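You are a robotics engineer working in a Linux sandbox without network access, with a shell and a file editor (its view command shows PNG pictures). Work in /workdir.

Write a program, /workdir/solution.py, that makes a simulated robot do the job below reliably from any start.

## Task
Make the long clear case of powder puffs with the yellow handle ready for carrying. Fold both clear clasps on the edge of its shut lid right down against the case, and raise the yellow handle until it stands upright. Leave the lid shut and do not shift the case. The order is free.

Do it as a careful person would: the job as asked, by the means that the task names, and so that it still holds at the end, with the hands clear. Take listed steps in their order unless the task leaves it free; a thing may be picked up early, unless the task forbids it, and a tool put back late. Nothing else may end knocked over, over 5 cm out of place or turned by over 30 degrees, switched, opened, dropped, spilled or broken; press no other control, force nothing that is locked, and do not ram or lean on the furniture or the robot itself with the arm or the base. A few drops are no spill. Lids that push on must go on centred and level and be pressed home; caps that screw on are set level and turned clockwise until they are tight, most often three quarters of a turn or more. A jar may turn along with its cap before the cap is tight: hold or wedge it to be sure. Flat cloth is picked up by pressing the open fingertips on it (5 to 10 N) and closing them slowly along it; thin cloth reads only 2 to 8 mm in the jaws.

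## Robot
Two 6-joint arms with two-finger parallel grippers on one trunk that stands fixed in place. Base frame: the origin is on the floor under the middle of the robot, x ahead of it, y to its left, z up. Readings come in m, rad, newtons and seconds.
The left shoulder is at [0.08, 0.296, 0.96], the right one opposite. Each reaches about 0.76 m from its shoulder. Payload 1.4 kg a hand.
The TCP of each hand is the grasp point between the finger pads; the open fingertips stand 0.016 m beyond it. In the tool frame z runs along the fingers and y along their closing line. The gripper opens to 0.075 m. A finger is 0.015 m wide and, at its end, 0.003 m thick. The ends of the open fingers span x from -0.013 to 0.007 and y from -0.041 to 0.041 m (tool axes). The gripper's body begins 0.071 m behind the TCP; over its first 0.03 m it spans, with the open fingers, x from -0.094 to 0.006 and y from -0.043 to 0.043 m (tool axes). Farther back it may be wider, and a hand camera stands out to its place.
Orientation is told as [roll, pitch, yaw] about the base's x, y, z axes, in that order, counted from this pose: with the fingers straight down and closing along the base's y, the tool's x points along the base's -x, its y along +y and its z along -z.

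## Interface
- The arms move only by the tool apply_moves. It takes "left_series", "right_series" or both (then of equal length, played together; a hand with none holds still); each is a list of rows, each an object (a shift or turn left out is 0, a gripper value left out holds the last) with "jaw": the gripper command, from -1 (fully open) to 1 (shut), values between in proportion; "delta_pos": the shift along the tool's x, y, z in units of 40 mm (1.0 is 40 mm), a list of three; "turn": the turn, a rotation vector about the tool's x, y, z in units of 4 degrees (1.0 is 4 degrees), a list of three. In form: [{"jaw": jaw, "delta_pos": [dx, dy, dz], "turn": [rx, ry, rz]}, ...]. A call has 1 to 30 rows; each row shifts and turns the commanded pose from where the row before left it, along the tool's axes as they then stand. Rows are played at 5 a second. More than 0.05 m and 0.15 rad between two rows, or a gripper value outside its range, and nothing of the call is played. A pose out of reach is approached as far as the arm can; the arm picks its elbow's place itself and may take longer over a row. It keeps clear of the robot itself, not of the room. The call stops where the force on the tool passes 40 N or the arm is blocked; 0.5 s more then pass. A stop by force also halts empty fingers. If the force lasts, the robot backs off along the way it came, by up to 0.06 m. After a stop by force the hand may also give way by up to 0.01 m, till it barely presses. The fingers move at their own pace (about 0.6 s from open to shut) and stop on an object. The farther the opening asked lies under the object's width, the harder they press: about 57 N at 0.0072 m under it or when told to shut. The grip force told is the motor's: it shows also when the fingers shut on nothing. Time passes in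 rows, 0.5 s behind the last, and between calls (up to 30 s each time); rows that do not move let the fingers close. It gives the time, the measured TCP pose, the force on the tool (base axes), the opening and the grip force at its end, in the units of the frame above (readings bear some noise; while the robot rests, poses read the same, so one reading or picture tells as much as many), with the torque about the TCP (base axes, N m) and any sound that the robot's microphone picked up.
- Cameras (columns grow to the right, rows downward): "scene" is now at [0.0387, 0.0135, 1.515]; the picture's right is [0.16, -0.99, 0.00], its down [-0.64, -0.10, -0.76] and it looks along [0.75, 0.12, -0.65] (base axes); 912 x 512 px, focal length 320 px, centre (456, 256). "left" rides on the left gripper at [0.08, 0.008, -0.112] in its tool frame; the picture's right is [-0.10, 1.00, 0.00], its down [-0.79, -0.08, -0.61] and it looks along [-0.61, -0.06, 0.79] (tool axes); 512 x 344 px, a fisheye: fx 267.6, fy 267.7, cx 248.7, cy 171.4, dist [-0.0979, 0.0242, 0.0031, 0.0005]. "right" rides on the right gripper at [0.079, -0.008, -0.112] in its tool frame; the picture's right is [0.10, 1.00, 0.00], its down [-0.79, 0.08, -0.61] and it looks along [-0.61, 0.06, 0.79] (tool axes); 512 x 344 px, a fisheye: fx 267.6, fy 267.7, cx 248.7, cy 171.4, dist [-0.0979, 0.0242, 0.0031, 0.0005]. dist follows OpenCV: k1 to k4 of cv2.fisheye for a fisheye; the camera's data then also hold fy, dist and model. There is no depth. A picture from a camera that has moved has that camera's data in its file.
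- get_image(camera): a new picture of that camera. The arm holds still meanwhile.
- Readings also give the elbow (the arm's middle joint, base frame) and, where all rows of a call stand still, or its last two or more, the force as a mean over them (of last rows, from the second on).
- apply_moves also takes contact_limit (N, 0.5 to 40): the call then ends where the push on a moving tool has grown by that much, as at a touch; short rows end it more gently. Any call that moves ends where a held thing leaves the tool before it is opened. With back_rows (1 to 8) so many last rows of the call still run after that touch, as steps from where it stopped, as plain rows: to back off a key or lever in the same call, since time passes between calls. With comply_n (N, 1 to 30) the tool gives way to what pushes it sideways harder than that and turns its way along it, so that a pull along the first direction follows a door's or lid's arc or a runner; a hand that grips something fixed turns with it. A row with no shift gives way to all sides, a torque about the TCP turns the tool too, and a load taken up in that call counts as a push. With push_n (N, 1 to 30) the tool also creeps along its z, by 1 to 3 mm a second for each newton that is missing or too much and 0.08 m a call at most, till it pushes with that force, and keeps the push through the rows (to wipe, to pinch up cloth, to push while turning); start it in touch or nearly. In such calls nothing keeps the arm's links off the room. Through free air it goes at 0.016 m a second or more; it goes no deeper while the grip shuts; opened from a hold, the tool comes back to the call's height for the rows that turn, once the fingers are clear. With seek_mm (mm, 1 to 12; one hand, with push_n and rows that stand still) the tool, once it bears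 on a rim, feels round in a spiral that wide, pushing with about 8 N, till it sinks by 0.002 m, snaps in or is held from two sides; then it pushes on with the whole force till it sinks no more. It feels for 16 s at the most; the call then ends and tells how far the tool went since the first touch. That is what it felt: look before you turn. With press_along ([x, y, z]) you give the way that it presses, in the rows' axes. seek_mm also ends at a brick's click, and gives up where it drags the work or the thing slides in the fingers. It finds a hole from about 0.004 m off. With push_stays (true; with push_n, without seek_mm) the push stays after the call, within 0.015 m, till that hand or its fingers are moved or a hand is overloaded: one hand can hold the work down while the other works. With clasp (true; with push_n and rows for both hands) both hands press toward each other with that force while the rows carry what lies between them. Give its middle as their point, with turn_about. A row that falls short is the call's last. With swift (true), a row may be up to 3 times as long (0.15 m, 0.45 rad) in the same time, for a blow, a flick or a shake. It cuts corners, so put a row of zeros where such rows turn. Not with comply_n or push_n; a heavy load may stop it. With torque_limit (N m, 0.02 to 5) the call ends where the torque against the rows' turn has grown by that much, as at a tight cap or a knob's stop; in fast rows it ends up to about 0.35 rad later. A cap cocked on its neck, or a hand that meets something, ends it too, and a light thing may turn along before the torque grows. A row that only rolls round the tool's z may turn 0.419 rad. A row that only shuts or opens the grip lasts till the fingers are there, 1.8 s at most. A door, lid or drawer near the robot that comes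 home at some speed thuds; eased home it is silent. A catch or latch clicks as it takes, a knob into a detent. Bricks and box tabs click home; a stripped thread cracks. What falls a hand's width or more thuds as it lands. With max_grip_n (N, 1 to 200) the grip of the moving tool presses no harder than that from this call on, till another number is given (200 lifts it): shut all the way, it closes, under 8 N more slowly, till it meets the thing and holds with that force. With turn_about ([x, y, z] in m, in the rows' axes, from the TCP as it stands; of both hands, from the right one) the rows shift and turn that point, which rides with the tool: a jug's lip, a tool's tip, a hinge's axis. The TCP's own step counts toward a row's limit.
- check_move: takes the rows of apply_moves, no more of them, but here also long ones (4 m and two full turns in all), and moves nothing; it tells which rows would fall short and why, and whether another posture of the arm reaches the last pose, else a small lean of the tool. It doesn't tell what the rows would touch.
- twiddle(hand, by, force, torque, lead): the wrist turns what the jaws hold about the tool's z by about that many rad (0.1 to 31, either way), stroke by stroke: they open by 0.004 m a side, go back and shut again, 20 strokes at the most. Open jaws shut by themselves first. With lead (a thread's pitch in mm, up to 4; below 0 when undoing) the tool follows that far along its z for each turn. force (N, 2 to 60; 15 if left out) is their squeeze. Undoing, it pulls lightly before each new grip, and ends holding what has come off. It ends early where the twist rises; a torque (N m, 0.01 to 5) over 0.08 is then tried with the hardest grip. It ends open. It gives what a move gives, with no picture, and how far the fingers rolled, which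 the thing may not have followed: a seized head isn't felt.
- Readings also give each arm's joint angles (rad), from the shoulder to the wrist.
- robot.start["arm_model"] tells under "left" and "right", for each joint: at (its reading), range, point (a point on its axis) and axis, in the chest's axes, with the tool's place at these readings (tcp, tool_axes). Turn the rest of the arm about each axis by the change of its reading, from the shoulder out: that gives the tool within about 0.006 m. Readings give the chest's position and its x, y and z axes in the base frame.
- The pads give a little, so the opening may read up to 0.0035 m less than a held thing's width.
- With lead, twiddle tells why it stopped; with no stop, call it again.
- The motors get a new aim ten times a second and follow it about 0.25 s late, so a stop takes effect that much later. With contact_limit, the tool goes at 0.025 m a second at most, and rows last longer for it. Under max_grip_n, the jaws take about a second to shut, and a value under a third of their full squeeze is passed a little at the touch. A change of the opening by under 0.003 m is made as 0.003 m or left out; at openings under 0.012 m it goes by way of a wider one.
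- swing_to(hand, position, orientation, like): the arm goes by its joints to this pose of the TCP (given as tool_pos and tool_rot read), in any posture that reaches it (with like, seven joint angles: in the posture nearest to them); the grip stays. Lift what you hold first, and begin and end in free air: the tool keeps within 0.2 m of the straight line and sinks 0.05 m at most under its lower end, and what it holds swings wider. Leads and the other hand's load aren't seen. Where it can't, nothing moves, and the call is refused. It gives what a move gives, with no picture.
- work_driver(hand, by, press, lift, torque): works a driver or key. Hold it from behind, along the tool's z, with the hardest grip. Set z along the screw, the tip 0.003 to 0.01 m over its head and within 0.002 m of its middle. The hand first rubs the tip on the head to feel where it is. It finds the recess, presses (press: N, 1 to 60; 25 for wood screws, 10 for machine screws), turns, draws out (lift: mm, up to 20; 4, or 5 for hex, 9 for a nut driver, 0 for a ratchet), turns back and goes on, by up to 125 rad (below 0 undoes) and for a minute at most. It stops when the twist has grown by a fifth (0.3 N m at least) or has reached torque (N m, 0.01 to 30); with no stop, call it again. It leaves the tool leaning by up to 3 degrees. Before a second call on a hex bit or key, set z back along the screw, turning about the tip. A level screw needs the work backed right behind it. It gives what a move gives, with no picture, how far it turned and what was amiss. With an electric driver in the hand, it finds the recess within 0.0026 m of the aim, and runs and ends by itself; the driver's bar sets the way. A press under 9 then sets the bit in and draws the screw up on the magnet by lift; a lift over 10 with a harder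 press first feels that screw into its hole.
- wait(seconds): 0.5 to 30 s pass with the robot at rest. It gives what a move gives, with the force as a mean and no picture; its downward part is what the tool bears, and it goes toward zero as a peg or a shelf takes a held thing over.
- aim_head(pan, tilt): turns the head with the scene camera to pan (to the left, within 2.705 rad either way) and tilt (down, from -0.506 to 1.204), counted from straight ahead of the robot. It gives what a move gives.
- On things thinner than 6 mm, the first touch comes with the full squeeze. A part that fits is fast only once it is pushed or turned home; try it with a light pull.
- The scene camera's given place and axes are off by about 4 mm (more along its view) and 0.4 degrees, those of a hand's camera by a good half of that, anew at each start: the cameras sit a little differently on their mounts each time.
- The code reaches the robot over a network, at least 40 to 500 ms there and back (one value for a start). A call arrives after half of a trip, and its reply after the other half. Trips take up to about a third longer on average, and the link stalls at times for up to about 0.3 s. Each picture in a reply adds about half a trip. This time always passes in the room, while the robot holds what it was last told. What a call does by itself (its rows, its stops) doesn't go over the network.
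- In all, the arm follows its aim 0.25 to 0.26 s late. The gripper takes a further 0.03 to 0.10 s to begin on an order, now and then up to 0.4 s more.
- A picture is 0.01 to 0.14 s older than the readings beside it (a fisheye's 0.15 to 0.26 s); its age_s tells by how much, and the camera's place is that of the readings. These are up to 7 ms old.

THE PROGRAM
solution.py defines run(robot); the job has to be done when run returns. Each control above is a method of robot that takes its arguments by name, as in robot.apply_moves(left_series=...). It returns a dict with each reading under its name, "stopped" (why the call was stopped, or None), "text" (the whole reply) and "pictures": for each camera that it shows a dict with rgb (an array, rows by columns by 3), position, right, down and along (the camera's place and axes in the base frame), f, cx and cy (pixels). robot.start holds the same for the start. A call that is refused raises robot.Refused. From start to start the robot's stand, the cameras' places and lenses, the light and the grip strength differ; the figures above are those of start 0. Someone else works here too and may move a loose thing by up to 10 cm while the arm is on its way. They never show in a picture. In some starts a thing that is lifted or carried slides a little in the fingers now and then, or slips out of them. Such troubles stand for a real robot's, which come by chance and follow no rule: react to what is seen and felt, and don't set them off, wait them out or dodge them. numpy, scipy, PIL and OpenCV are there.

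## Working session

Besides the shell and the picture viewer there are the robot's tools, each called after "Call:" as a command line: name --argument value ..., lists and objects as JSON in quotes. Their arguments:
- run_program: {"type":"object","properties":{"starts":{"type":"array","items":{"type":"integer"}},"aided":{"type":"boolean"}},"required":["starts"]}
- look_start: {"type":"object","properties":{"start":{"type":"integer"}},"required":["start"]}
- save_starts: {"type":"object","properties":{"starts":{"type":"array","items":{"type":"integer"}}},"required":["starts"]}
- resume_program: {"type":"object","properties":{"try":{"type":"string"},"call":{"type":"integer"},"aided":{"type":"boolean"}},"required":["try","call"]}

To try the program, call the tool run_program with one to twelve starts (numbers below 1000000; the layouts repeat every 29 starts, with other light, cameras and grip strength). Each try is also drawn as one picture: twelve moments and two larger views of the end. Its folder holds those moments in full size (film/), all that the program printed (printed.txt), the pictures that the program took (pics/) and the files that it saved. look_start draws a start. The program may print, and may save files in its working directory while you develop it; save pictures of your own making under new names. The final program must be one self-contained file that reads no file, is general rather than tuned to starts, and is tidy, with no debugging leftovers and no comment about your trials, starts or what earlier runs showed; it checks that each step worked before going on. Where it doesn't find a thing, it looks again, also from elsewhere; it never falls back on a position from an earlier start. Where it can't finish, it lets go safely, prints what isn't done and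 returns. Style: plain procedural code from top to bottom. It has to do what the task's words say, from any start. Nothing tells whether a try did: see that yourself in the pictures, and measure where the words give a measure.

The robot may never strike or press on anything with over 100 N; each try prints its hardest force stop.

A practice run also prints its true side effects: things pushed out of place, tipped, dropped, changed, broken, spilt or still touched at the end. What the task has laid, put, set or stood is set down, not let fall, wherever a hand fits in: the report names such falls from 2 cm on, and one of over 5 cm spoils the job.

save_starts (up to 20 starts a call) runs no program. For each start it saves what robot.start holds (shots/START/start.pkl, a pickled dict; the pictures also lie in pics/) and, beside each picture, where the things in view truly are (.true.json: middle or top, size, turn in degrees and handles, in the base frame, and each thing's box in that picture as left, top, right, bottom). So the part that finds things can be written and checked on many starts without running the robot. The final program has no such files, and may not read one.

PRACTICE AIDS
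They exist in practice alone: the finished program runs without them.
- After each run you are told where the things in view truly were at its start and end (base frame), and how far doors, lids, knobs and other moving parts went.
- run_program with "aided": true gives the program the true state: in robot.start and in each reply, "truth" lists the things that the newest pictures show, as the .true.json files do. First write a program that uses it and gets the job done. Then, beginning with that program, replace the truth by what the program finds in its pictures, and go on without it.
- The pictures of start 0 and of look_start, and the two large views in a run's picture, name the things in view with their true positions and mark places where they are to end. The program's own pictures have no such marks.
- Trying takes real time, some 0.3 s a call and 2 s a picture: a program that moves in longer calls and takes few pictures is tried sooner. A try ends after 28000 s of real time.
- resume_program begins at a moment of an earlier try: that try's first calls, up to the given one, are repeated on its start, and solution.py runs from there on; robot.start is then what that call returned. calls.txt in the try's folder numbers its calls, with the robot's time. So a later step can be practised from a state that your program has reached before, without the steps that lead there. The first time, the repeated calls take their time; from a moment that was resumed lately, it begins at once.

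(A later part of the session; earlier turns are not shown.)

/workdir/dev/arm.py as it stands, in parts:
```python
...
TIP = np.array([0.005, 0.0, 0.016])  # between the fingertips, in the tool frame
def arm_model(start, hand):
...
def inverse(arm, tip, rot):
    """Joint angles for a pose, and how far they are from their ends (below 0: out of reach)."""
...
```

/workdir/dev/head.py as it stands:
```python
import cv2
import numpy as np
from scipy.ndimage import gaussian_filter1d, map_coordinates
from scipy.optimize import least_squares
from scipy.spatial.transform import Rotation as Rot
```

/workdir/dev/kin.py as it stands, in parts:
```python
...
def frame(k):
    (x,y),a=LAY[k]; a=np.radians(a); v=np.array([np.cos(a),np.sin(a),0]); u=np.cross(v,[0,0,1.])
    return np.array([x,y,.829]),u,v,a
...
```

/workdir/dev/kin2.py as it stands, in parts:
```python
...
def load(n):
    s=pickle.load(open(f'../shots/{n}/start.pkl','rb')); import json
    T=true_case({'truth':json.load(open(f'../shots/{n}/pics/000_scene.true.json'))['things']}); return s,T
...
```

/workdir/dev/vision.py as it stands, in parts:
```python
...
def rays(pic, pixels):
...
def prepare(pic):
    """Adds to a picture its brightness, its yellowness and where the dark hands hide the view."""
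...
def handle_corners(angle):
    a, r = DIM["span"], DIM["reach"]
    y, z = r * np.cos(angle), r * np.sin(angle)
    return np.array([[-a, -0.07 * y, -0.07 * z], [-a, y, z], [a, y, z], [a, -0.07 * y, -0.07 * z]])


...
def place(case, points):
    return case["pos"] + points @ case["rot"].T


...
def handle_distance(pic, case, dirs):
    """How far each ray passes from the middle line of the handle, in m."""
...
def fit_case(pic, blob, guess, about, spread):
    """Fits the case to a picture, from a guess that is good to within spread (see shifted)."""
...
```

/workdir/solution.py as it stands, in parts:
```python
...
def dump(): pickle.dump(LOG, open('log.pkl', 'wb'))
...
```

View /workdir/v/a.png

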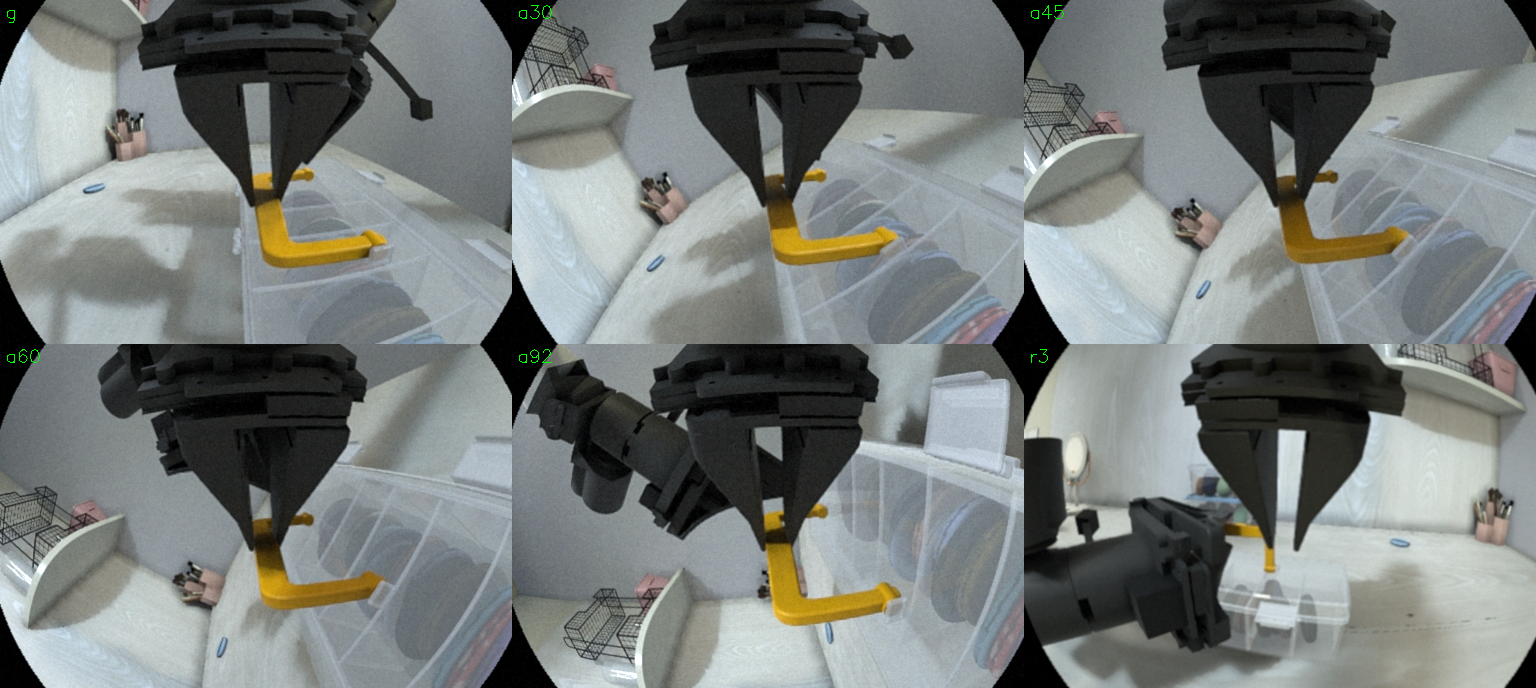

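```bash
cd /workdir/dev; cat > lag.py <<'E'
from vt import *
import glob
exec(open('arm.py').read())
for f in sorted(glob.glob('../runs/*/lag.pkl')):
    s,D=pickle.load(open(f,'rb'))
    for hand in ('right','left'):
        arm=arm_model(s,hand); Q=np.array([[inverse(arm,p+R@TIP,R)[0] for p,R in d[2:6]] for d in D if d[0]==hand])[1:-1]
        mv=Q[:,3]-Q[:,0]; lag=(Q[:,1]-Q[:,3])*1000; o=f'{f[8:18]} {hand[0]}'
        for j in range(6):
            o+=' |'
            for sg in (1,-1):
                k=mv[:,j]*sg>.003; o+=' %3.0f±%1.0f'%(lag[k,j].mean(),lag[k,j].std()) if k.any() else '     -'
        print(o,'creep',np.abs(Q[:,3]-Q[:,2]).max(0).round(3))
E
python3 lag.py
```

```text
017_start2 r |   2±3  -4±1 |  11±3 -17±3 |   6±5  -7±7 |   5±5  -8±5 |   5±5  -8±2 |   5±3  -6±3 creep [0.001 0.003 0.005 0.004 0.004 0.002]
017_start2 l |   2±0  -5±1 |  10±4 -21±3 |  11±4 -12±3 |   6±5 -10±3 |   4±2  -8±4 |   5±2  -3±3 creep [0.001 0.002 0.003 0.004 0.002 0.001]
017_start3 r |  -2±3  -8±2 |  80±51   7±16 | -32±31 -153±78 | 107±37  30±25 |  -0±3 -12±3 |   1±3  -9±4 creep [0.002 0.008 0.017 0.009 0.001 0.001]
017_start3 l |   3±2  -2±1 |  10±6 -15±3 |   3±4  -5±9 |   4±5  -5±4 |   9±4  -7±2 |   6±2  -4±2 creep [0.001 0.002 0.004 0.004 0.003 0.002]
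017_start4 r |   2±2  -5±1 |  12±1 -12±1 |   3±2 -11±4 |   5±3  -2±4 |   6±1  -9±3 |   4±1  -6±2 creep [0.001 0.003 0.004 0.004 0.002 0.003]
017_start4 l |   2±2  -3±1 |  10±6 -14±3 |   5±7 -10±3 |   7±2  -6±7 |   8±3  -7±3 |   4±3  -5±2 creep [0.001 0.002 0.007 0.005 0.001 0.002]
```

```bash
cd /workdir/dev; cat > p1_head.py <<'E'
"""Makes the clear case ready for carrying: snaps its two clasps shut and raises its handle.

The case is light and the arms are soft and read their own pose only roughly. So every step is
planned from the working hand's own camera, and a clasp is squeezed between two fingers of one
hand: one fingertip presses on the lid, which also holds the case still, the other closes the clasp.
"""
import cv2
import numpy as np
from scipy.ndimage import gaussian_filter1d, map_coordinates
from scipy.optimize import least_squares
from scipy.spatial.transform import Rotation as Rot

X, Y, Z = np.eye(3)

# The case's own frame: origin midway between the handle's pivots, x along the case (to the
# right when facing the clasps), y toward the lid's hinge, z up. Lengths in m.
DIM = dict(span=0.054, reach=0.036, la=0.1318, lb=0.0476, lz=-0.0067, ra=0.1329, rb=0.0486, rz=-0.0217,
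           pitch=0.0435, dz=-0.023, cw=0.0158, c0=-0.0526, z0=-0.0093, c1=-0.0733, z1=-0.0163)
LID_TOP = -0.005
CLASP_X = 0.074
CLASP_PIVOT = np.array([0.0, -0.053, -0.013])
CLASP_OPEN = np.radians(75)

# The arms. A hand's place is that of the point between its fingertips.
JOINTS = [0, 1, 3, 4, 5, 6]
STIFFNESS = np.array([80.0, 80.0, 80.0, 11.0, 10.0, 10.0])  # N m per rad, shoulder to wrist
FRICTION = np.array([0.003, 0.013, 0.007, 0.005, 0.007, 0.005])  # rad by which a joint trails
DOWN = np.diag([-1.0, 1.0, -1.0])
TIP = np.array([0.005, 0.0, 0.016])
FULL_OPENING = 0.075


E
sed -n '/^def turn/,$p' vision.py > p2_vision.py
cat > p3_find.py <<'E'


def yellow_blobs(pic):
    """The yellow patches of a picture, the largest first; close neighbours count as one."""
    count, labels = cv2.connectedComponents(cv2.dilate(pic["mask"].astype(np.uint8), np.ones((7, 7), np.uint8)))
    blobs = [pic["mask"] & (labels == k) for k in range(1, count)]
    return sorted((b for b in blobs if b.sum() >= 25), key=lambda b: -b.sum())[:6]


def search(pic, like):
    """Fits to every yellow patch a case that stands about as high and as level as the given one."""
    lean = 0.08 if pic.get("model") == "fisheye" else 0.01
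    middle = 0.75 * handle_corners(like["handle"])[1:3].mean(0)
    eye = (pic["position"] - like["pos"]) @ like["rot"]
    fits = []
    for blob in yellow_blobs(pic):
        dirs = rays(pic, np.argwhere(blob)[:, ::-1].astype(float)) @ like["rot"]
        if dirs[:, 2].max() > -0.1:
            continue
        flat = eye + dirs * ((middle[2] - eye[2]) / dirs[:, 2:])
        length = np.linalg.svd(flat - flat.mean(0), full_matrices=False)[2][0]
        if not 0.05 < np.ptp(flat @ length) < 0.2:
            continue
        for half in (0, np.pi):
            yaw = turn(Z, np.arctan2(length[1], length[0]) + half)
            guess = dict(like, pos=place(like, flat.mean(0) - yaw @ middle), rot=like["rot"] @ yaw)
            fits.append(fit_case(pic, blob, guess, guess["pos"], np.array([0.05] * 3 + [lean, lean, 0.2, 0.01])))
    return fits


def best_fit(fits, support):
    good = [fit for fit in fits if fit["support"] >= support and fit["misfit"] < 0.9]
    return max(good, key=lambda fit: fit["support"], default=None)


def picture(robot, camera):
    return prepare(robot.get_image(camera=camera)["pictures"][camera])


def look(robot, arm, case, far=False, handle_doubt=0.01):
    """Updates the case to where this hand's camera sees it; False if the picture doesn't show it."""
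    pic = picture(robot, arm["name"])
    blob = pic["mask"].copy()
    blob[blob] = handle_distance(pic, case, rays(pic, np.argwhere(blob)[:, ::-1].astype(float))) < 0.06
    spread = np.array([0.02] * 3 + [0.07] * 3 if far else [0.008] * 3 + [0.025] * 3)
    fits = [fit_case(pic, blob, case, arm["tip"], np.r_[spread, handle_doubt])] if blob.sum() >= 50 else []
    fit = best_fit(fits, 45 if far else 30) or best_fit(search(pic, case), 45)
    if fit:
        case.update(fit)
    return fit is not None
E
cat > p4_arm.py <<'E'


def new_arm(start, hand):
    model = start["arm_model"][hand]
    arm = {key: np.array(model[key], float)[JOINTS] for key in ("at", "range", "point", "axis")}
    arm["axis"] /= np.linalg.norm(arm["axis"], axis=1, keepdims=True)
    arm["point"] += start["chest position"]
    arm["home_rot"] = Rot.from_matrix(np.array(model["tool_axes"]).T).as_matrix()
    arm["home_tip"] = np.array(model["tcp"]) + start["chest position"] + arm["home_rot"] @ TIP
    arm.update(name=hand, q=arm["at"], way=np.zeros(6), bias=np.zeros(6), load=np.zeros(6), clicks=0)
    take_readings(arm, start)
    arm["command"] = arm["tip"], arm["rot"]
    return arm


def forward(arm, q):
    """The hand's place, its axes and the Jacobian at these joint angles."""
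    rot, shift, points, axes = np.eye(3), np.zeros(3), [], []
    turns = Rot.from_rotvec(arm["axis"] * (q - arm["at"])[:, None]).as_matrix()
    for point, axis, joint in zip(arm["point"], arm["axis"], turns):
        points.append(rot @ point + shift)
        axes.append(rot @ axis)
        shift = shift + rot @ (point - joint @ point)
        rot = rot @ joint
    tip = rot @ arm["home_tip"] + shift
    return tip, rot @ arm["home_rot"], np.vstack([np.cross(axes, tip - points).T, np.transpose(axes)])


def inverse(arm, tip, rot, q):
    """Joint angles near q for a pose, and how far they are from their ends (below 0: out of reach)."""
    low, high = arm["range"].T
    for _ in range(40):
        p, r, jacobian = forward(arm, q)
        error = np.r_[tip - p, 0.2 * Rot.from_matrix(rot @ r.T).as_rotvec()]
        if np.linalg.norm(error) < 3e-5:
            return q, min((q - low).min(), (high - q).min())
        jacobian[3:] *= 0.2
        step = np.linalg.solve(jacobian.T @ jacobian + 1e-4 * np.eye(6), jacobian.T @ error)
        q = np.clip(q + step * min(1, 0.4 / np.abs(step).max()), low, high)
    return q, -np.linalg.norm(error)


def take_readings(arm, reply):
    hand = arm["name"]
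    arm["rot"] = Rot.from_euler("xyz", reply[hand + "_tool_rot"]).as_matrix() @ DOWN
    arm["tip"] = np.array(reply[hand + "_tool_pos"]) + arm["rot"] @ TIP
    arm["q"] = inverse(arm, arm["tip"], arm["rot"], np.array(reply[hand + "_joint angles"])[JOINTS])[0]
    arm["gap"] = reply[hand + "_finger_gap"]
    arm["clicks"] += "click" in reply.get("text", "")


def between(start, end, step, swing):
    """Poses from start to end, at most step (m) and swing (rad) apart."""
    (p0, r0), (p1, r1) = start, end
    rotation = Rot.from_matrix(r1 @ r0.T).as_rotvec()
    count = int(max(np.linalg.norm(p1 - p0) / step, np.linalg.norm(rotation) / swing)) + 1
    return [(p0 + (p1 - p0) * k / count, turn(rotation, k / count) @ r0) for k in range(1, count + 1)]


def play(robot, arm, commands, opening=None, step=0.035, **options):
    """Commands these poses one after the other; False if the arm was stopped or fell short."""
    jaw = {} if opening is None else {"jaw": 1 - 2 * opening / FULL_OPENING}
    poses = [arm["command"]]
    for command in commands:
        poses += between(poses[-1], command, step, 0.13)
    rows = [dict(jaw, delta_pos=(r0.T @ (p1 - r1 @ TIP - p0 + r0 @ TIP) / 0.04).tolist(),
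                 turn=(Rot.from_matrix(r0.T @ r1).as_rotvec(degrees=True) / 4).tolist())
            for (p0, r0), (p1, r1) in zip(poses, poses[1:])] + [jaw]
    for first in range(0, len(rows), 30):
        reply = robot.apply_moves(**{arm["name"] + "_series": rows[first:first + 30]}, **options)
        take_readings(arm, reply)
        if reply["stopped"] or "out of reach" in reply["text"]:
            arm.update(command=(arm["tip"], arm["rot"]), way=np.zeros(6), load=np.zeros(6))
            return False
    arm["command"] = poses[-1]
    return True


def move(robot, arm, path, opening=None, step=0.03, **options):
    """Leads the hand through poses, with each joint commanded ahead of its friction."""
    poses, q, commands = [(arm["tip"], arm["rot"])], arm["q"], []
    for pose in path:
        poses += between(poses[-1], pose, step, min(0.11, 10 * step))
    for tip, rot in poses[1:]:
        last, q = q, inverse(arm, tip, rot, q)[0]
        arm["way"] = np.clip(arm["way"] + (q - last) / 0.002, -1, 1)
        commands.append(forward(arm, q + FRICTION * arm["way"] + arm["bias"] + arm["load"])[:2])
    arm["goal"] = q
    return play(robot, arm, commands, opening, **options)


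def settle(robot, arm, pose, opening=None, step=0.03):
    """Moves through free air to a pose, and learns from what is left how the joints sag."""
    for _ in range(3):
        if not move(robot, arm, [pose], opening, step):
            return False
        arm["bias"] = np.clip(arm["bias"] + 0.4 * (arm["goal"] - arm["q"]), -0.025, 0.025)
        if np.linalg.norm(arm["tip"] - pose[0]) < 0.003:
            break
    return True


def press(robot, arm, force, point):
    """Winds up the springy joints so that the hand, staying put, bears down at a point with this force."""
    wrench = np.r_[-force * Z, np.cross(point - arm["tip"], -force * Z)]
    load = forward(arm, arm["q"])[2].T @ wrench / STIFFNESS
    free = inverse(arm, *arm["command"], arm["q"] + arm["load"])[0] - arm["load"]
    ramp, arm["load"] = np.linspace(arm["load"], load, 11)[1:], load
    return play(robot, arm, [forward(arm, free + part)[:2] for part in ramp], step=0.02)


def grip(robot, arm, opening, force=200):
    return play(robot, arm, [arm["command"]], opening, max_grip_n=force)


def park(robot, arm):
    """Lifts the open hand clear and takes it back beside its shoulder."""
    side = 1 if arm["name"] == "left" else -1
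    rest = np.array([0.26, 0.37 * side, 0.99])
    lifted = arm["tip"] + 0.6 * max(0, rest[2] - arm["tip"][2]) * Z - 0.04 * arm["rot"][:, 2]
    for _ in range(2):
        if move(robot, arm, [(lifted, arm["rot"]), (rest, turn(Z, 0.3 * side) @ DOWN)], FULL_OPENING):
            break
        lifted = arm["tip"]
E
cat > p5_job.py <<'E'


def facing(yaw, tilt):
    """Hand axes in the case's frame: yaw 0 faces the clasps, tilt counts from straight down (degrees)."""
    return turn(Z, np.radians(yaw + 90)) @ turn(Y, -np.radians(tilt)) @ DOWN


def at(case, point, rot):
    """A pose given in the case's frame, in the base frame."""
    return place(case, np.asarray(point, float)), case["rot"] @ rot


def local(case, point):
    return (point - case["pos"]) @ case["rot"]


def ease(arm, poses):
    """How easily the arm takes all these poses: its least room in any joint, up to a comfortable amount."""
    return min(0.5, *(inverse(arm, tip, rot, arm["at"])[1] for tip, rot in poses))


def find_case(robot, arms, like, pictures):
    """Searches the given pictures for the case, then looks around with the hands out of the way."""
    case = best_fit([fit for pic in pictures for fit in search(prepare(pic), like)], 50)
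    if case:
        return case
    for arm in arms:
        park(robot, arm)
    for pan, tilt in ((0, 0.9), (-0.7, 0.9), (0.7, 0.9), (0, 0.6)):
        robot.aim_head(pan=pan, tilt=tilt)
        case = best_fit([fit for name in ("scene", "left", "right") for fit in search(picture(robot, name), like)], 45)
        if case:
            return case
    return None


def survey(robot, arms, arm, case, yaw):
    """Brings a hand near the case and finds the case in that hand's camera."""
    for tilt in (40, 30, 45):
        rot = facing(yaw, tilt)
        point = 0.08 * Z - 0.1 * turn(Z, np.radians(yaw)) @ Y
        move(robot, arm, [at(case, point, rot)], FULL_OPENING)
        if look(robot, arm, case, far=True):
            if np.linalg.norm(local(case, arm["tip"]) - point) < 0.05:
                return True
        else:
            park(robot, arm)
            case.update(find_case(robot, arms, case, [robot.get_image(camera="scene")["pictures"]["scene"]]) or {})
    return False


def hover(robot, arm, case, points, rot, opening):
    """Closes in on the last of these points, with a new look at each."""
    for point in points:
        if not (settle(robot, arm, at(case, point, rot), opening) and look(robot, arm, case)):
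            return False
    return np.linalg.norm(local(case, arm["tip"]) - points[-1]) < 0.01


def pinch_clasp(robot, arm, case, side, force):
    """Folds a clasp down with the lower finger and squeezes it home; True if the arm got that far."""
    opening = 0.068
    x = side * (CLASP_X + 0.002) - 0.0065
    rots = [facing(0, 32) @ turn(Z, np.pi / 2) @ turn(Y, -np.radians(lean)) for lean in (0, 10, 20, 30)]
    rot = max(rots, key=lambda r: ease(arm, [at(case, [x, -0.035, z], r) for z in (-0.025, 0.045)]))
    half = rot[:, 1] * opening / 2

    def lower_tip(*path):
        return [np.array([x, y, z]) + half for y, z in path]

    def trace(*path):
        return move(robot, arm, [at(case, point, rot) for point in lower_tip(*path)], step=0.005)

    if not hover(robot, arm, case, lower_tip((-0.072, 0.03), (-0.068, 0.006)), rot, opening):
        return False
    done = trace((-0.068, -0.01), (-0.067, -0.019), (-0.0645, -0.025), (-0.062, -0.029))
    # Round the clasp's lip, until the upper fingertip stands on the lid.
    done = done and trace((-0.067, -0.022), (-0.075, -0.022), (-0.064, -0.04), (-0.063, -0.046))
    upper = arm["tip"] + arm["rot"][:, 1] * opening / 2
    done = done and abs(local(case, upper)[2] - LID_TOP) < 0.006 and press(robot, arm, force, upper)
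    if done:
        clicks = arm["clicks"]
        for squeeze in (20, 32, 44, 200):
            if not grip(robot, arm, 0.05, squeeze) or arm["clicks"] > clicks or arm["gap"] < 0.056:
                break
    grip(robot, arm, opening)
    press(robot, arm, 0, upper)
    start = local(case, arm["tip"])
    move(robot, arm, [at(case, point, rot) for point in (start + [0, -0.012, 0.016], *lower_tip((-0.078, 0.02)))], step=0.01)
    return done


def shut_clasp(robot, arms, arm, case, side):
    for force in (18, 22, 25):
        clicks = arm["clicks"]
        pinched = pinch_clasp(robot, arm, case, side, force)
        shut = arm["clicks"] > clicks
        if pinched:
            case["clasps"][side > 0] = 0.0 if shut else np.radians(11)
        if shut:
            return True
        survey(robot, arms, arm, case, 0)
    return False


def lift_handle(robot, arm, case, rot):
    """Pinches the flat handle's bar and turns the hand with it, well up."""
    angle, bar = np.radians(55), np.array([0, DIM["reach"], LID_TOP])
    # The hand's pose reads differently once it has turned, so look at the case from there first.
    end = turn(X, angle)
    if not hover(robot, arm, case, [end @ bar + 0.02 * Z, end @ bar + 0.005 * Z], end @ rot, 0.03):
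        return False
    turned = dict(case)
    if not hover(robot, arm, case, [bar + 0.035 * Z, bar + 0.016 * Z], rot, 0.028):
        return False
    if not (move(robot, arm, [at(case, bar - 0.004 * Z, rot)], step=0.005) and grip(robot, arm, 0.007, 20)):
        return False
    held = 0.008 < arm["gap"] < 0.015
    if held:
        tip, axes, path = local(case, arm["tip"]), case["rot"].T @ arm["rot"], []
        for share in np.linspace(0, 1, 9)[1:]:
            swing = turn(X, share * angle)
            (p0, r0), (p1, r1) = (at(seen, swing @ tip, swing @ axes) for seen in (case, turned))
            path.append((p0 + share * (p1 - p0), turn(Rot.from_matrix(r1 @ r0.T).as_rotvec(), share) @ r0))
        held = move(robot, arm, path, step=0.008)
        case["handle"] = angle
    grip(robot, arm, 0.03)
    return held


def nudge_handle(robot, arm, case, rot, beyond):
    """Pushes the raised handle against its stop with the rear finger."""
    opening = 0.06
    edge = 0.042 * np.array([0, np.cos(case["handle"]), np.sin(case["handle"])])
    path = [[0, edge[1] + 0.008, min(edge[2] - 0.012, 0.026)], [0, 0.018, 0.028], [0, 0.003 - beyond, 0.03]]
    done = move(robot, arm, [at(case, point - Y * opening / 2, rot) for point in path], opening, step=0.004)
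    move(robot, arm, [at(case, point, rot) for point in ([0, -0.01, 0.03], [0, 0, 0.05])], step=0.008)
    case["handle"] = np.pi / 2
    return done


def raise_handle(robot, arms, case):
    def poses(rot):
        swings = [turn(X, a) for a in np.radians([0, 55])]
        return [at(case, s @ Y * DIM["reach"] + z * Z, s @ rot) for s in swings for z in (0, 0.03)]

    choices = [(arm, yaw, facing(yaw, tilt)) for tilt in (38, 45, 30, 20) for arm in arms for yaw in (-90, 90)]
    arm, yaw, rot = max(choices, key=lambda c: ease(c[0], poses(c[2])))
    upright = survey(robot, arms, arm, case, yaw) and lift_handle(robot, arm, case, rot)
    settle(robot, arm, at(case, [0, 0.014, 0.04], rot), 0.06, step=0.01)
    look(robot, arm, case, handle_doubt=0.5)
    nudge_handle(robot, arm, case, rot, 0.002)
    look(robot, arm, case, handle_doubt=0.5)
    park(robot, arm)
    return upright


def run(robot):
    arms = [new_arm(robot.start, hand) for hand in ("left", "right")]
    like = dict(pos=np.array([0, 0, 0.8]), rot=np.eye(3), handle=0.0, clasps=[CLASP_OPEN, CLASP_OPEN])
    case = find_case(robot, arms, like, robot.start["pictures"].values())
    park(robot, arms[0])
    arm = arms[1]
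    survey(robot, arms, arm, case, 0)
    for side in (-1, 1):
        print("clasp", side, shut_clasp(robot, arms, arm, case, side))
    look(robot, arm, case)
    park(robot, arm)
    print("handle", raise_handle(robot, arms, case))
E
cat > p9_log.py <<'E'


import pickle, traceback
np.set_printoptions(precision=1, suppress=True, linewidth=200)
LOG, OUT, S = [], [], dict(T={}, n=0)
def say(*a): OUT.append(' '.join(map(str, a)))
def true_case():
    T = S['T']
    if 'carry handle' not in T: return None
    h = T['carry handle']; u = np.array(h['axis']); u = u/np.linalg.norm(u)
    return dict(pos=np.array(h['pivot']), rot=np.array([u, np.cross(Z, u), Z]).T, handle=np.radians(h['now']), clasps=[np.radians(T[k]['now']) if k in T else CLASP_OPEN for k in ('left clasp', 'right clasp')])
def state():
    T = true_case()
    if T is None: return ''
    T0 = S.setdefault('T0', T)
    return '| case %s %.1f H %.0f C %s L %.0f' % ((T['pos']-T0['pos'])@T0['rot']*1000, np.degrees(Rot.from_matrix(T0['rot'].T@T['rot']).as_rotvec()[2]), np.degrees(T['handle']), np.degrees(T['clasps']), S['T'].get('puff case lid', {}).get('now', 0))
class Spy:
    def __init__(self, robot): self.robot = robot; self.start = robot.start; self.Refused = robot.Refused; self.note(robot.start)
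    def note(self, r): S['T'].update({x['name']: x for x in r.get('truth', [])}); state()
    def __getattr__(self, name):
        def call(**kw):
            r = getattr(self.robot, name)(**kw); self.note(r); S['n'] += 1
            if name == 'get_image': S['pic'] = r['pictures'][kw['camera']]
            else: S['r'] = r
            return r
        return call
import sys
def callers(): 
    f = sys._getframe(2); names = []
    while f.f_code.co_name not in ('run', 'logged_run') and len(names) < 3:
        if f.f_code.co_name not in ('hover',) and not f.f_code.co_name.startswith('logged'): names.append(f.f_code.co_name[:7])
        f = f.f_back
    return '<'.join(names[:2])
plain_play, plain_look, plain_run, plain_find = play, look, run, find_case
def logged_play(robot, arm, commands, opening=None, **kw):
    ok = plain_play(robot, arm, commands, opening, **kw); r = S['r']; h = arm['name']; c = S.get('case')
    extra = [l[:160] for l in r['text'].split('\n') if not l.startswith(('t:', 'left_', 'right_', 'chest', 'head', 'stops so far'))]
    if c: say('%3d t%3.0f' % (S['n'], r['t']), h[0], '%-15s' % callers(), 'tip', local(c, arm['tip'])*1000, 'off', (arm['tip']-forward(arm, arm.get('goal', arm['q']))[0])@c['rot']*1000, 'F', (np.array(r[h+'_contact_force'])@c['rot']).round(), 'gap %.1f G%.0f' % (arm['gap']*1000, r[h+'_grasp_force']), state(), *extra)
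    return ok
def logged_look(robot, arm, case, *a, **kw):
    S['case'] = case; before = dict(case, clasps=list(case['clasps'])); ok = plain_look(robot, arm, case, *a, **kw); T = true_case()
    LOG.append(dict(n=S['n'], who=callers(), pic=S['pic'], before=before, after=dict(case, clasps=list(case['clasps'])), ok=ok, T=T, tip=arm['tip'], rot=arm['rot'], q=arm['q'], kw=kw, hand=arm['name'], gap=arm['gap']))
    err = '' if T is None else 'err %s %s' % ((local(case, arm['tip'])-local(T, arm['tip']))*1000, np.degrees(Rot.from_matrix(case['rot'].T@T['rot']).as_rotvec()))
    say('%3d   LOOK' % S['n'], '%-15s' % callers(), 'tip', local(case, arm['tip'])*1000, 'ok' if ok else 'FAILED', 'sup %.0f mis %.2f H %.0f' % (case['support'], case['misfit'], np.degrees(case['handle'])), err, state())
    return ok
def logged_find(*a):
    c = plain_find(*a); S.setdefault('case', c); say('find', c and (c['pos']*1000, round(c['support']))); return c
play, look, find_case = logged_play, logged_look, logged_find
def logged_run(robot):
    try: plain_run(Spy(robot))
    except Exception: say(traceback.format_exc()); print(traceback.format_exc()[-600:])
    open('trace.txt', 'w').write('\n'.join(OUT)+'\n'); pickle.dump(dict(start=dict(robot.start, pictures=None), looks=LOG), open('looks.pkl', 'wb'))
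run = logged_run
E
cat > mk.sh <<'E'
#!/bin/sh
cd /workdir/dev
if [ "$1" = final ]; then cat p[1-8]_*.py > ../solution.py; else cat p[1-9]_*.py > ../solution.py; fi
python3 -m py_compile ../solution.py && echo built
E
chmod +x mk.sh; ./mk.sh
```

```text
built
```

Call:
run_program --starts '[1]' --aided true

```text
start 1: the program ran to its end; ended at 104 s after 51 calls; force stops 0; side effects: none; picture: runs/018_start1/film.png
truly, at the start (base frame, m): left clasp middle [0.42, 0.029, 0.817], turned to 74.8 degrees (shut 0.0, open 100.0); right clasp middle [0.524, -0.075, 0.817], turned to 74.8 degrees (shut 0.0, open 100.0); carry handle middle [0.537, 0.042, 0.829], turned to -0.0 degrees (shut 0.0, open 90.0); stained powder puff middle [0.425, 0.101, 0.779]; powder puff middle [0.433, 0.093, 0.778]; powder puff middle [0.443, 0.09, 0.779]; powder puff middle [0.449, 0.085, 0.78]; powder puff middle [0.457, 0.068, 0.777]; powder puff middle [0.466, 0.066, 0.776]; powder puff middle [0.472, 0.061, 0.78]; powder puff middle [0.475, 0.051, 0.777]; powder puff middle [0.49, 0.048, 0.778]; puff case lid middle [0.516, 0.021, 0.822], turned to -0.0 degrees (shut 0.0, open 184.0); powder puff middle [0.49, 0.036, 0.777]; powder puff middle [0.508, 0.033, 0.779]; powder puff middle [0.508, 0.021, 0.777]
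truly, at the end (base frame, m): left clasp middle [0.435, 0.041, 0.807], turned to -0.0 degrees (shut 0.0, open 100.0); right clasp middle [0.541, -0.063, 0.807], turned to -0.0 degrees (shut 0.0, open 100.0); carry handle middle [0.53, 0.031, 0.858], turned to 83.2 degrees (shut 0.0, open 90.0); powder compact lid middle [0.208, 0.579, 0.799], turned to 110.0 degrees (shut 0.0, open 125.0); powder compact middle [0.162, 0.545, 0.756], turned -53.0 degrees; stained powder puff middle [0.433, 0.106, 0.779]; powder puff middle [0.442, 0.098, 0.778]; powder puff middle [0.451, 0.096, 0.779]; powder puff middle [0.458, 0.09, 0.78]; powder puff middle [0.466, 0.074, 0.777]; powder puff middle [0.475, 0.072, 0.776]; powder puff middle [0.481, 0.067, 0.78]; powder puff middle [0.484, 0.056, 0.777]; locking flap middle [0.693, 0.385, 0.893], turned to -0.0 degrees (shut 0.0, open 100.0)
truly, parts that move: left clasp turns from 0 (shut) to 100 (open) degrees: 74.8 at the start, -0 to 74.8 on the way, -0 at the end; right clasp turns from 0 (shut) to 100 (open) degrees: 74.8 at the start, -0 to 74.8 on the way, -0 at the end; carry handle turns from 0 (shut) to 90 (open) degrees: -0 at the start, -0 to 83.2 on the way, 83.2 at the end; puff case lid turns from 0 (shut) to 184 (open) degrees: -0 at the start, -0 to -0 on the way, -0 at the end; powder compact lid turns from 0 (shut) to 125 (open) degrees: 110 at the start, 110 to 110 on the way, 110 at the end; locking flap turns from 0 (shut) to 100 (open) degrees: -0 at the start, -0 to -0 on the way, -0 at the end
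clasp -1 True
clasp 1 True
handle True
```

```bash
cd /workdir/runs; cat $(ls -d 0*_start1 | tail -1)/trace.txt | tr -s ' ' | cut -c1-210
```

```text
find (array([509.4, 31.7, 830.3]), 85)
 1 t 3 l move<park tip [-419.7 66.3 156. ] off [-3.1 2.3 -0.6] F [ 0. -2. 2.] gap 74.9 G0 | case [0. 0. 0.] 0.0 H -0 C [74.8 74.8] L -0 left joints allow a turn about the tool's z of: [2.094, -2.269]
 2 t 6 r move<survey tip [ -0.4 -101.2 78.1] off [-0.4 -1.2 -1.9] F [-0. 0. 2.] gap 74.9 G0 | case [0. 0. 0.] 0.0 H -0 C [74.8 74.8] L -0 right joints allow a turn about the tool's z of: [2.269, -1.92]
 3 LOOK survey tip [ -10.5 -104.3 74.7] ok sup 78 mis 0.43 H -0 err [ 1.2 -6.3 -4.9] [-0.6 2.7 -2. ] | case [0. 0. 0.] 0.0 H -0 C [74.8 74.8] L -0
 4 t 10 r move<settle tip [-82.8 -43.3 45.5] off [-0.3 -0.1 -2.5] F [ 1. -4. 2.] gap 67.9 G0 | case [0. 0. 0.] 0.0 H -0 C [74.8 74.8] L -0 right joints allow a turn about the tool's z of: [0.524, -3.491]
 5 LOOK pinch_c<shut_cl tip [-78.6 -43. 42.5] ok sup 72 mis 0.42 H 0 err [ 6. -3.8 -5.1] [ 0.4 1.9 -2.4] | case [0. 0. 0.] 0.0 H -0 C [74.8 74.8] L -0
 6 t 12 r move<settle tip [-85.1 -39.4 22.6] off [-2.6 -0.3 -1.4] F [ 0. -4. 2.] gap 67.9 G0 | case [0. 0. 0.] 0.0 H -0 C [74.8 74.8] L -0 right joints allow a turn about the tool's z of: [0.524, -3.491]
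 7 LOOK pinch_c<shut_cl tip [-84.6 -39.8 23.1] ok sup 59 mis 0.39 H -0 err [ 6. -3.7 -4.4] [ 0.2 1.9 -2.5] | case [0. 0. 0.] 0.0 H -0 C [74.8 74.8] L -0
 8 t 15 r move<trace tip [-81.3 -34.9 -11. ] off [ 1.2 -1.7 -0.1] F [-2. -7. 3.] gap 67.9 G0 | case [0. 0. 0.] 0.0 H -0 C [22. 74.8] L -0 right joints allow a turn about the tool's z of: [0.524, -3.491]
 9 t 18 r move<trace tip [-81.7 -32.8 -24.1] off [0.8 1.4 3.9] F [-1. -4. 2.] gap 67.9 G1 | case [0. 1.4 0. ] 0.0 H -0 C [20.8 74.8] L -0 right joints allow a turn about the tool's z of: [0.524, -3.491]
 10 t 20 r press<pinch_c tip [-83.7 -39.3 -32. ] off [-1.2 -5.1 -4. ] F [-0. -2. 19.] gap 68.6 G4 | case [0. 1.4 0. ] -0.4 H -0 C [20.7 74.8] L -0 right joints allow a turn about the tool's z of: [0.698, -3.491
 11 t 26 r grip<pinch_c tip [-82.9 -38.1 -31.9] off [-0.4 -3.9 -3.9] F [ 0. -4. 19.] gap 67.2 G17 | case [-0.7 2.1 0. ] -0.4 H -0 C [19.7 74.8] L -0 right joints allow a turn about the tool's z of: [0.698, -3.4
 12 t 27 r grip<pinch_c tip [-82.8 -36.9 -31.9] off [-0.3 -2.7 -3.9] F [ 1. -3. 18.] gap 65.5 G28 | case [0. 2.8 0. ] 0.0 H -0 C [ 9.6 74.8] L -0 right joints allow a turn about the tool's z of: [0.698, -3.491]
 13 t 29 r grip<pinch_c tip [-82.3 -31.7 -28.7] off [ 0.2 2.5 -0.7] F [-1. -4. 18.] gap 62.6 G44 | case [0. 5.7 2. ] 0.0 H -0 C [-0. 74.8] L -0 right joints allow a turn about the tool's z of: [0.698, -3.491] h
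 14 t 30 r grip<pinch_c tip [-81.7 -34.6 -32.2] off [ 0.8 -0.5 -4.3] F [-0. -2. 16.] gap 69.3 G4 | case [0. 7.1 0. ] -0.4 H -0 C [-0. 74.8] L -0 right joints allow a turn about the tool's z of: [0.698, -3.491]
 15 t 33 r press<pinch_c tip [-80.9 -27.9 -24.4] off [1.6 6.3 3.5] F [-1. -2. -0.] gap 68.6 G0 | case [0. 7.1 0. ] -0.4 H -0 C [-0. 74.8] L -0 right joints allow a turn about the tool's z of: [0.524, -3.491]
 16 t 35 r move<pinch_c tip [-80.9 -49.8 37.9] off [ 1.6 -0.6 -0.1] F [ 0. -0. -2.] gap 68.3 G0 | case [0. 7.1 0. ] -0.4 H -0 C [-0. 74.8] L -0 right joints allow a turn about the tool's z of: [0.524, -3.491]
 17 t 37 r move<settle tip [ 69.8 -44.8 47.8] off [ 0.3 -1.6 -0.2] F [-4. -6. -0.] gap 68.3 G0 | case [0. 7.1 0. ] -0.4 H -0 C [-0. 74.8] L -0 right joints allow a turn about the tool's z of: [0.873, -3.316]
 18 LOOK pinch_c<shut_cl tip [ 64.2 -43.3 56.6] ok sup 46 mis 0.50 H 0 err [ 0.9 -2.5 -0.7] [ 0.2 2.1 -2.7] | case [0. 7.1 0. ] -0.4 H -0 C [-0. 74.] L -0
 19 t 39 r move<settle tip [ 69.6 -38. 26.1] off [0.1 1.2 2.1] F [-0. 1. 2.] gap 68.3 G0 | case [0. 7.1 0. ] -0.4 H -0 C [-0. 74.] L -0 right joints allow a turn about the tool's z of: [0.873, -3.316]
 20 LOOK pinch_c<shut_cl tip [ 70.5 -37.7 26.3] ok sup 46 mis 0.49 H 0 err [ 1. -2.4 -0.6] [ 0.4 2.1 -2.6] | case [0. 7.1 0. ] -0.4 H -0 C [-0. 74.] L -0
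 21 t 42 r move<trace tip [ 71.2 -33.2 -10.1] off [1.7 0. 0.9] F [-2. -5. 1.] gap 68.3 G0 | case [0. 7.1 0. ] -0.4 H -0 C [-0. 16.1] L -0 right joints allow a turn about the tool's z of: [0.873, -3.316]
 22 t 45 r move<trace tip [ 72.3 -32.8 -22.5] off [2.8 1.4 5.5] F [-3. -5. 3.] gap 68.6 G0 | case [0. 7.1 0. ] 0.0 H -0 C [-0. 11.2] L -0 right joints allow a turn about the tool's z of: [0.873, -3.316]
 23 t 48 r press<pinch_c tip [ 69.6 -38.3 -30.7] off [ 0.1 -4.1 -2.7] F [-0. -3. 20.] gap 68.9 G4 | case [0. 7.1 0. ] 0.0 H -0 C [-0. 11.2] L -0 right joints allow a turn about the tool's z of: [0.873, -3.316]
 24 t 54 r grip<pinch_c tip [ 70.1 -35.7 -29.3] off [ 0.6 -1.5 -1.3] F [ 1. -3. 19.] gap 65.1 G17 | case [0. 7.1 0. ] 0.0 H -0 C [-0. 9.7] L -0 right joints allow a turn about the tool's z of: [0.873, -3.316]
 25 t 55 r grip<pinch_c tip [ 70.1 -35.1 -29.2] off [ 0.6 -1. -1.2] F [ 0. -4. 19.] gap 64.8 G32 | case [0. 7.1 0. ] 0.0 H -0 C [-0. 8.7] L -0 right joints allow a turn about the tool's z of: [0.873, -3.316]
 26 t 56 r grip<pinch_c tip [ 70.9 -32.2 -27.8] off [1.4 2. 0.2] F [-2. -5. 19.] gap 62.3 G39 | case [0. 9.9 1. ] 0.0 H -0 C [-0. -0.] L -0 right joints allow a turn about the tool's z of: [0.873, -3.316] heard
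 27 t 57 r grip<pinch_c tip [ 71.4 -32.7 -30.2] off [ 1.9 1.4 -2.2] F [-1. -4. 18.] gap 68.9 G5 | case [ 0.7 10.6 0. ] 0.4 H -0 C [-0. -0.] L -0 right joints allow a turn about the tool's z of: [0.873, -3.316]
 28 t 60 r press<pinch_c tip [ 73.3 -28.2 -22.8] off [3.8 6. 5.2] F [ 0. -0. 1.] gap 68.3 G0 | case [ 0.7 10.6 0. ] 0.4 H -0 C [-0. -0.] L -0 right joints allow a turn about the tool's z of: [0.873, -3.316]
 29 t 62 r move<pinch_c tip [ 71.5 -49.6 37.3] off [ 2. -0.4 -0.7] F [-0. 1. -2.] gap 68.3 G0 | case [ 0.7 10.6 0. ] 0.4 H -0 C [-0. -0.] L -0 right joints allow a turn about the tool's z of: [0.873, -3.316]
 30 LOOK tip [ 69.6 -54.9 35.5] ok sup 45 mis 0.48 H 0 err [ 0.4 -3.3 -2.6] [ 0.9 1.8 -2.3] | case [ 0.7 10.6 0. ] 0.4 H -0 C [-0. -0.] L -0
 31 t 67 r move<park tip [ 78.6 -476.2 152.8] off [-0.2 -1.6 1.8] F [2. 3. 2.] gap 74.9 G0 | case [ 0.7 10.6 0. ] 0.4 H -0 C [-0. -0.] L -0 right joints allow a turn about the tool's z of: [2.269, -2.094]
 32 t 71 l move<survey tip [-100.2 1.1 77.9] off [-0.2 1.1 -2.1] F [-3. -0. 2.] gap 74.9 G0 | case [ 0.7 10.6 0. ] 0.4 H -0 C [-0. -0.] L -0 left joints allow a turn about the tool's z of: [1.745, -2.269]
 33 LOOK survey<raise_h tip [-112.7 7.2 54.4] ok sup 56 mis 0.46 H 0 err [ -8.7 9.1 -19.7] [-1.2 7.2 3.3] | case [ 0.7 10.6 0. ] 0.4 H -0 C [-0. -0.] L -0
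 34 t 74 l move<settle tip [-0.7 23.3 45.6] off [-0.7 -1.5 -1.1] F [-2. 0. 2.] gap 29.7 G0 | case [ 0.7 10.6 0. ] 0.4 H -0 C [-0. -0.] L -0 left joints allow a turn about the tool's z of: [1.222, -2.793]
 35 LOOK lift_ha<raise_h tip [11. 31.9 53.4] ok sup 40 mis 0.47 H 0 err [ 2. 24.1 -26.2] [-1. 6.7 1.7] | case [ 0.7 10.6 0. ] 0.4 H -0 C [-0. -0.] L -0
 36 t 75 l move<settle tip [ 0.8 24.8 30.7] off [ 0.8 0. -0.9] F [ 1. -0. 3.] gap 29.7 G0 | case [ 0.7 10.6 0. ] 0.4 H -0 C [-0. -0.] L -0 left joints allow a turn about the tool's z of: [1.222, -2.793]
 37 LOOK lift_ha<raise_h tip [ 2.4 25.9 32.3] ok sup 40 mis 0.46 H 0 err [ 1.1 24.6 -23.4] [-0.3 6.7 1.7] | case [ 0.7 10.6 0. ] 0.4 H -0 C [-0. -0.] L -0
 38 t 78 l move<settle tip [-1.4 36.3 29.4] off [-1.4 0.3 -0.6] F [-6. -2. -0.] gap 29.7 G0 | case [ 0.7 10.6 0. ] 0.4 H -0 C [-0. -0.] L -0 left joints allow a turn about the tool's z of: [1.745, -2.269]
 39 LOOK lift_ha<raise_h tip [-6.3 21.9 24.9] ok sup 35 mis 0.47 H -0 err [ -4.6 10. -27.6] [-2.3 6.4 2.4] | case [ 0.7 10.6 0. ] 0.4 H -0 C [-0. -0.] L -0
 40 t 80 l move<settle tip [-1.2 36.1 10.3] off [-1.2 0.1 -0.7] F [-5. -3. -0.] gap 29.7 G0 | case [ 0.7 10.6 0. ] 0.4 H -0 C [-0. -0.] L -0 left joints allow a turn about the tool's z of: [1.745, -2.443]
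 41 LOOK lift_ha<raise_h tip [ 0.2 33.5 11.9] ok sup 35 mis 0.46 H -0 err [ -5.4 7. -27.3] [-2.1 6.4 2.1] | case [ 0.7 10.6 0. ] 0.4 H -0 C [-0. -0.] L -0
 42 t 82 l move<lift_ha tip [ 1. 36.3 -8.5] off [1. 0.4 0.5] F [1. 1. 3.] gap 29.7 G0 | case [ 0.7 10.6 0. ] 0.4 H -0 C [-0. -0.] L -0 left joints allow a turn about the tool's z of: [1.745, -2.443]
 43 t 84 l grip<lift_ha tip [ 1.5 35.9 -9. ] off [ 1.5 -0.1 0. ] F [-0. -0. 2.] gap 11.2 G18 | case [ 0.7 12. 0. ] 0.4 H -0 C [-0. -0.] L -0 left joints allow a turn about the tool's z of: [1.745, -2.443]
 44 t 88 l move<lift_ha tip [-1.8 11.3 22.7] off [0.4 0.7 1.2] F [ 0. -0. 3.] gap 10.9 G18 | case [ 2.1 13.4 0. ] 0.4 H 55 C [-0. -0.] L -0 left joints allow a turn about the tool's z of: [1.222, -2.793]
 45 t 90 l grip<lift_ha tip [-2. 11. 22.1] off [0.1 0.4 0.5] F [-1. 0. 2.] gap 30.1 G0 | case [ 2.1 13.4 0. ] 0.4 H 55 C [-0. -0.] L -0 left joints allow a turn about the tool's z of: [1.222, -2.793]
 46 t 93 l move<settle tip [ 0.9 14.7 40.7] off [0.9 0.7 0.7] F [-4. -2. -1.] gap 59.8 G0 | case [ 2.1 13.4 0. ] 0.4 H 55 C [-0. -0.] L -0 left joints allow a turn about the tool's z of: [1.745, -2.269]
 47 LOOK raise_h tip [-1.9 14.2 37.8] ok sup 36 mis 0.38 H 54 err [ -2.8 10.3 -29.5] [-2.6 7. 1.9] | case [ 2.1 13.4 0. ] 0.4 H 55 C [-0. -0.] L -0
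 48 t 97 l move<nudge_h tip [ -0.8 -28.7 29.7] off [-0.8 0.3 -0.3] F [ 5. 2. -0.] gap 59.8 G0 | case [ 2.1 13.4 0. ] 0.4 H 83 C [-0. -0.] L -0 left joints allow a turn about the tool's z of: [1.92, -2.269]
 49 t 99 l move<nudge_h tip [ 0.7 -0.4 50.2] off [ 0.7 -0.4 0.2] F [-0. -0. -3.] gap 59.8 G0 | case [ 2.1 13.4 0. ] 0.4 H 83 C [-0. -0.] L -0 left joints allow a turn about the tool's z of: [1.745, -2.269]
 50 LOOK raise_h tip [ 2.5 2. 46.7] ok sup 32 mis 0.28 H 82 err [ 1. 13.3 -32.5] [-3.1 7.3 1.7] | case [ 2.1 13.4 0. ] 0.4 H 83 C [-0. -0.] L -0
 51 t104 l move<park tip [-418.6 61.9 179.6] off [-1.7 0. 0.4] F [-0. -2. -1.] gap 74.9 G0 | case [ 2.1 13.4 0. ] 0.4 H 83 C [-0. -0.] L -0 left joints allow a turn about the tool's z of: [2.094, -2.269]
```

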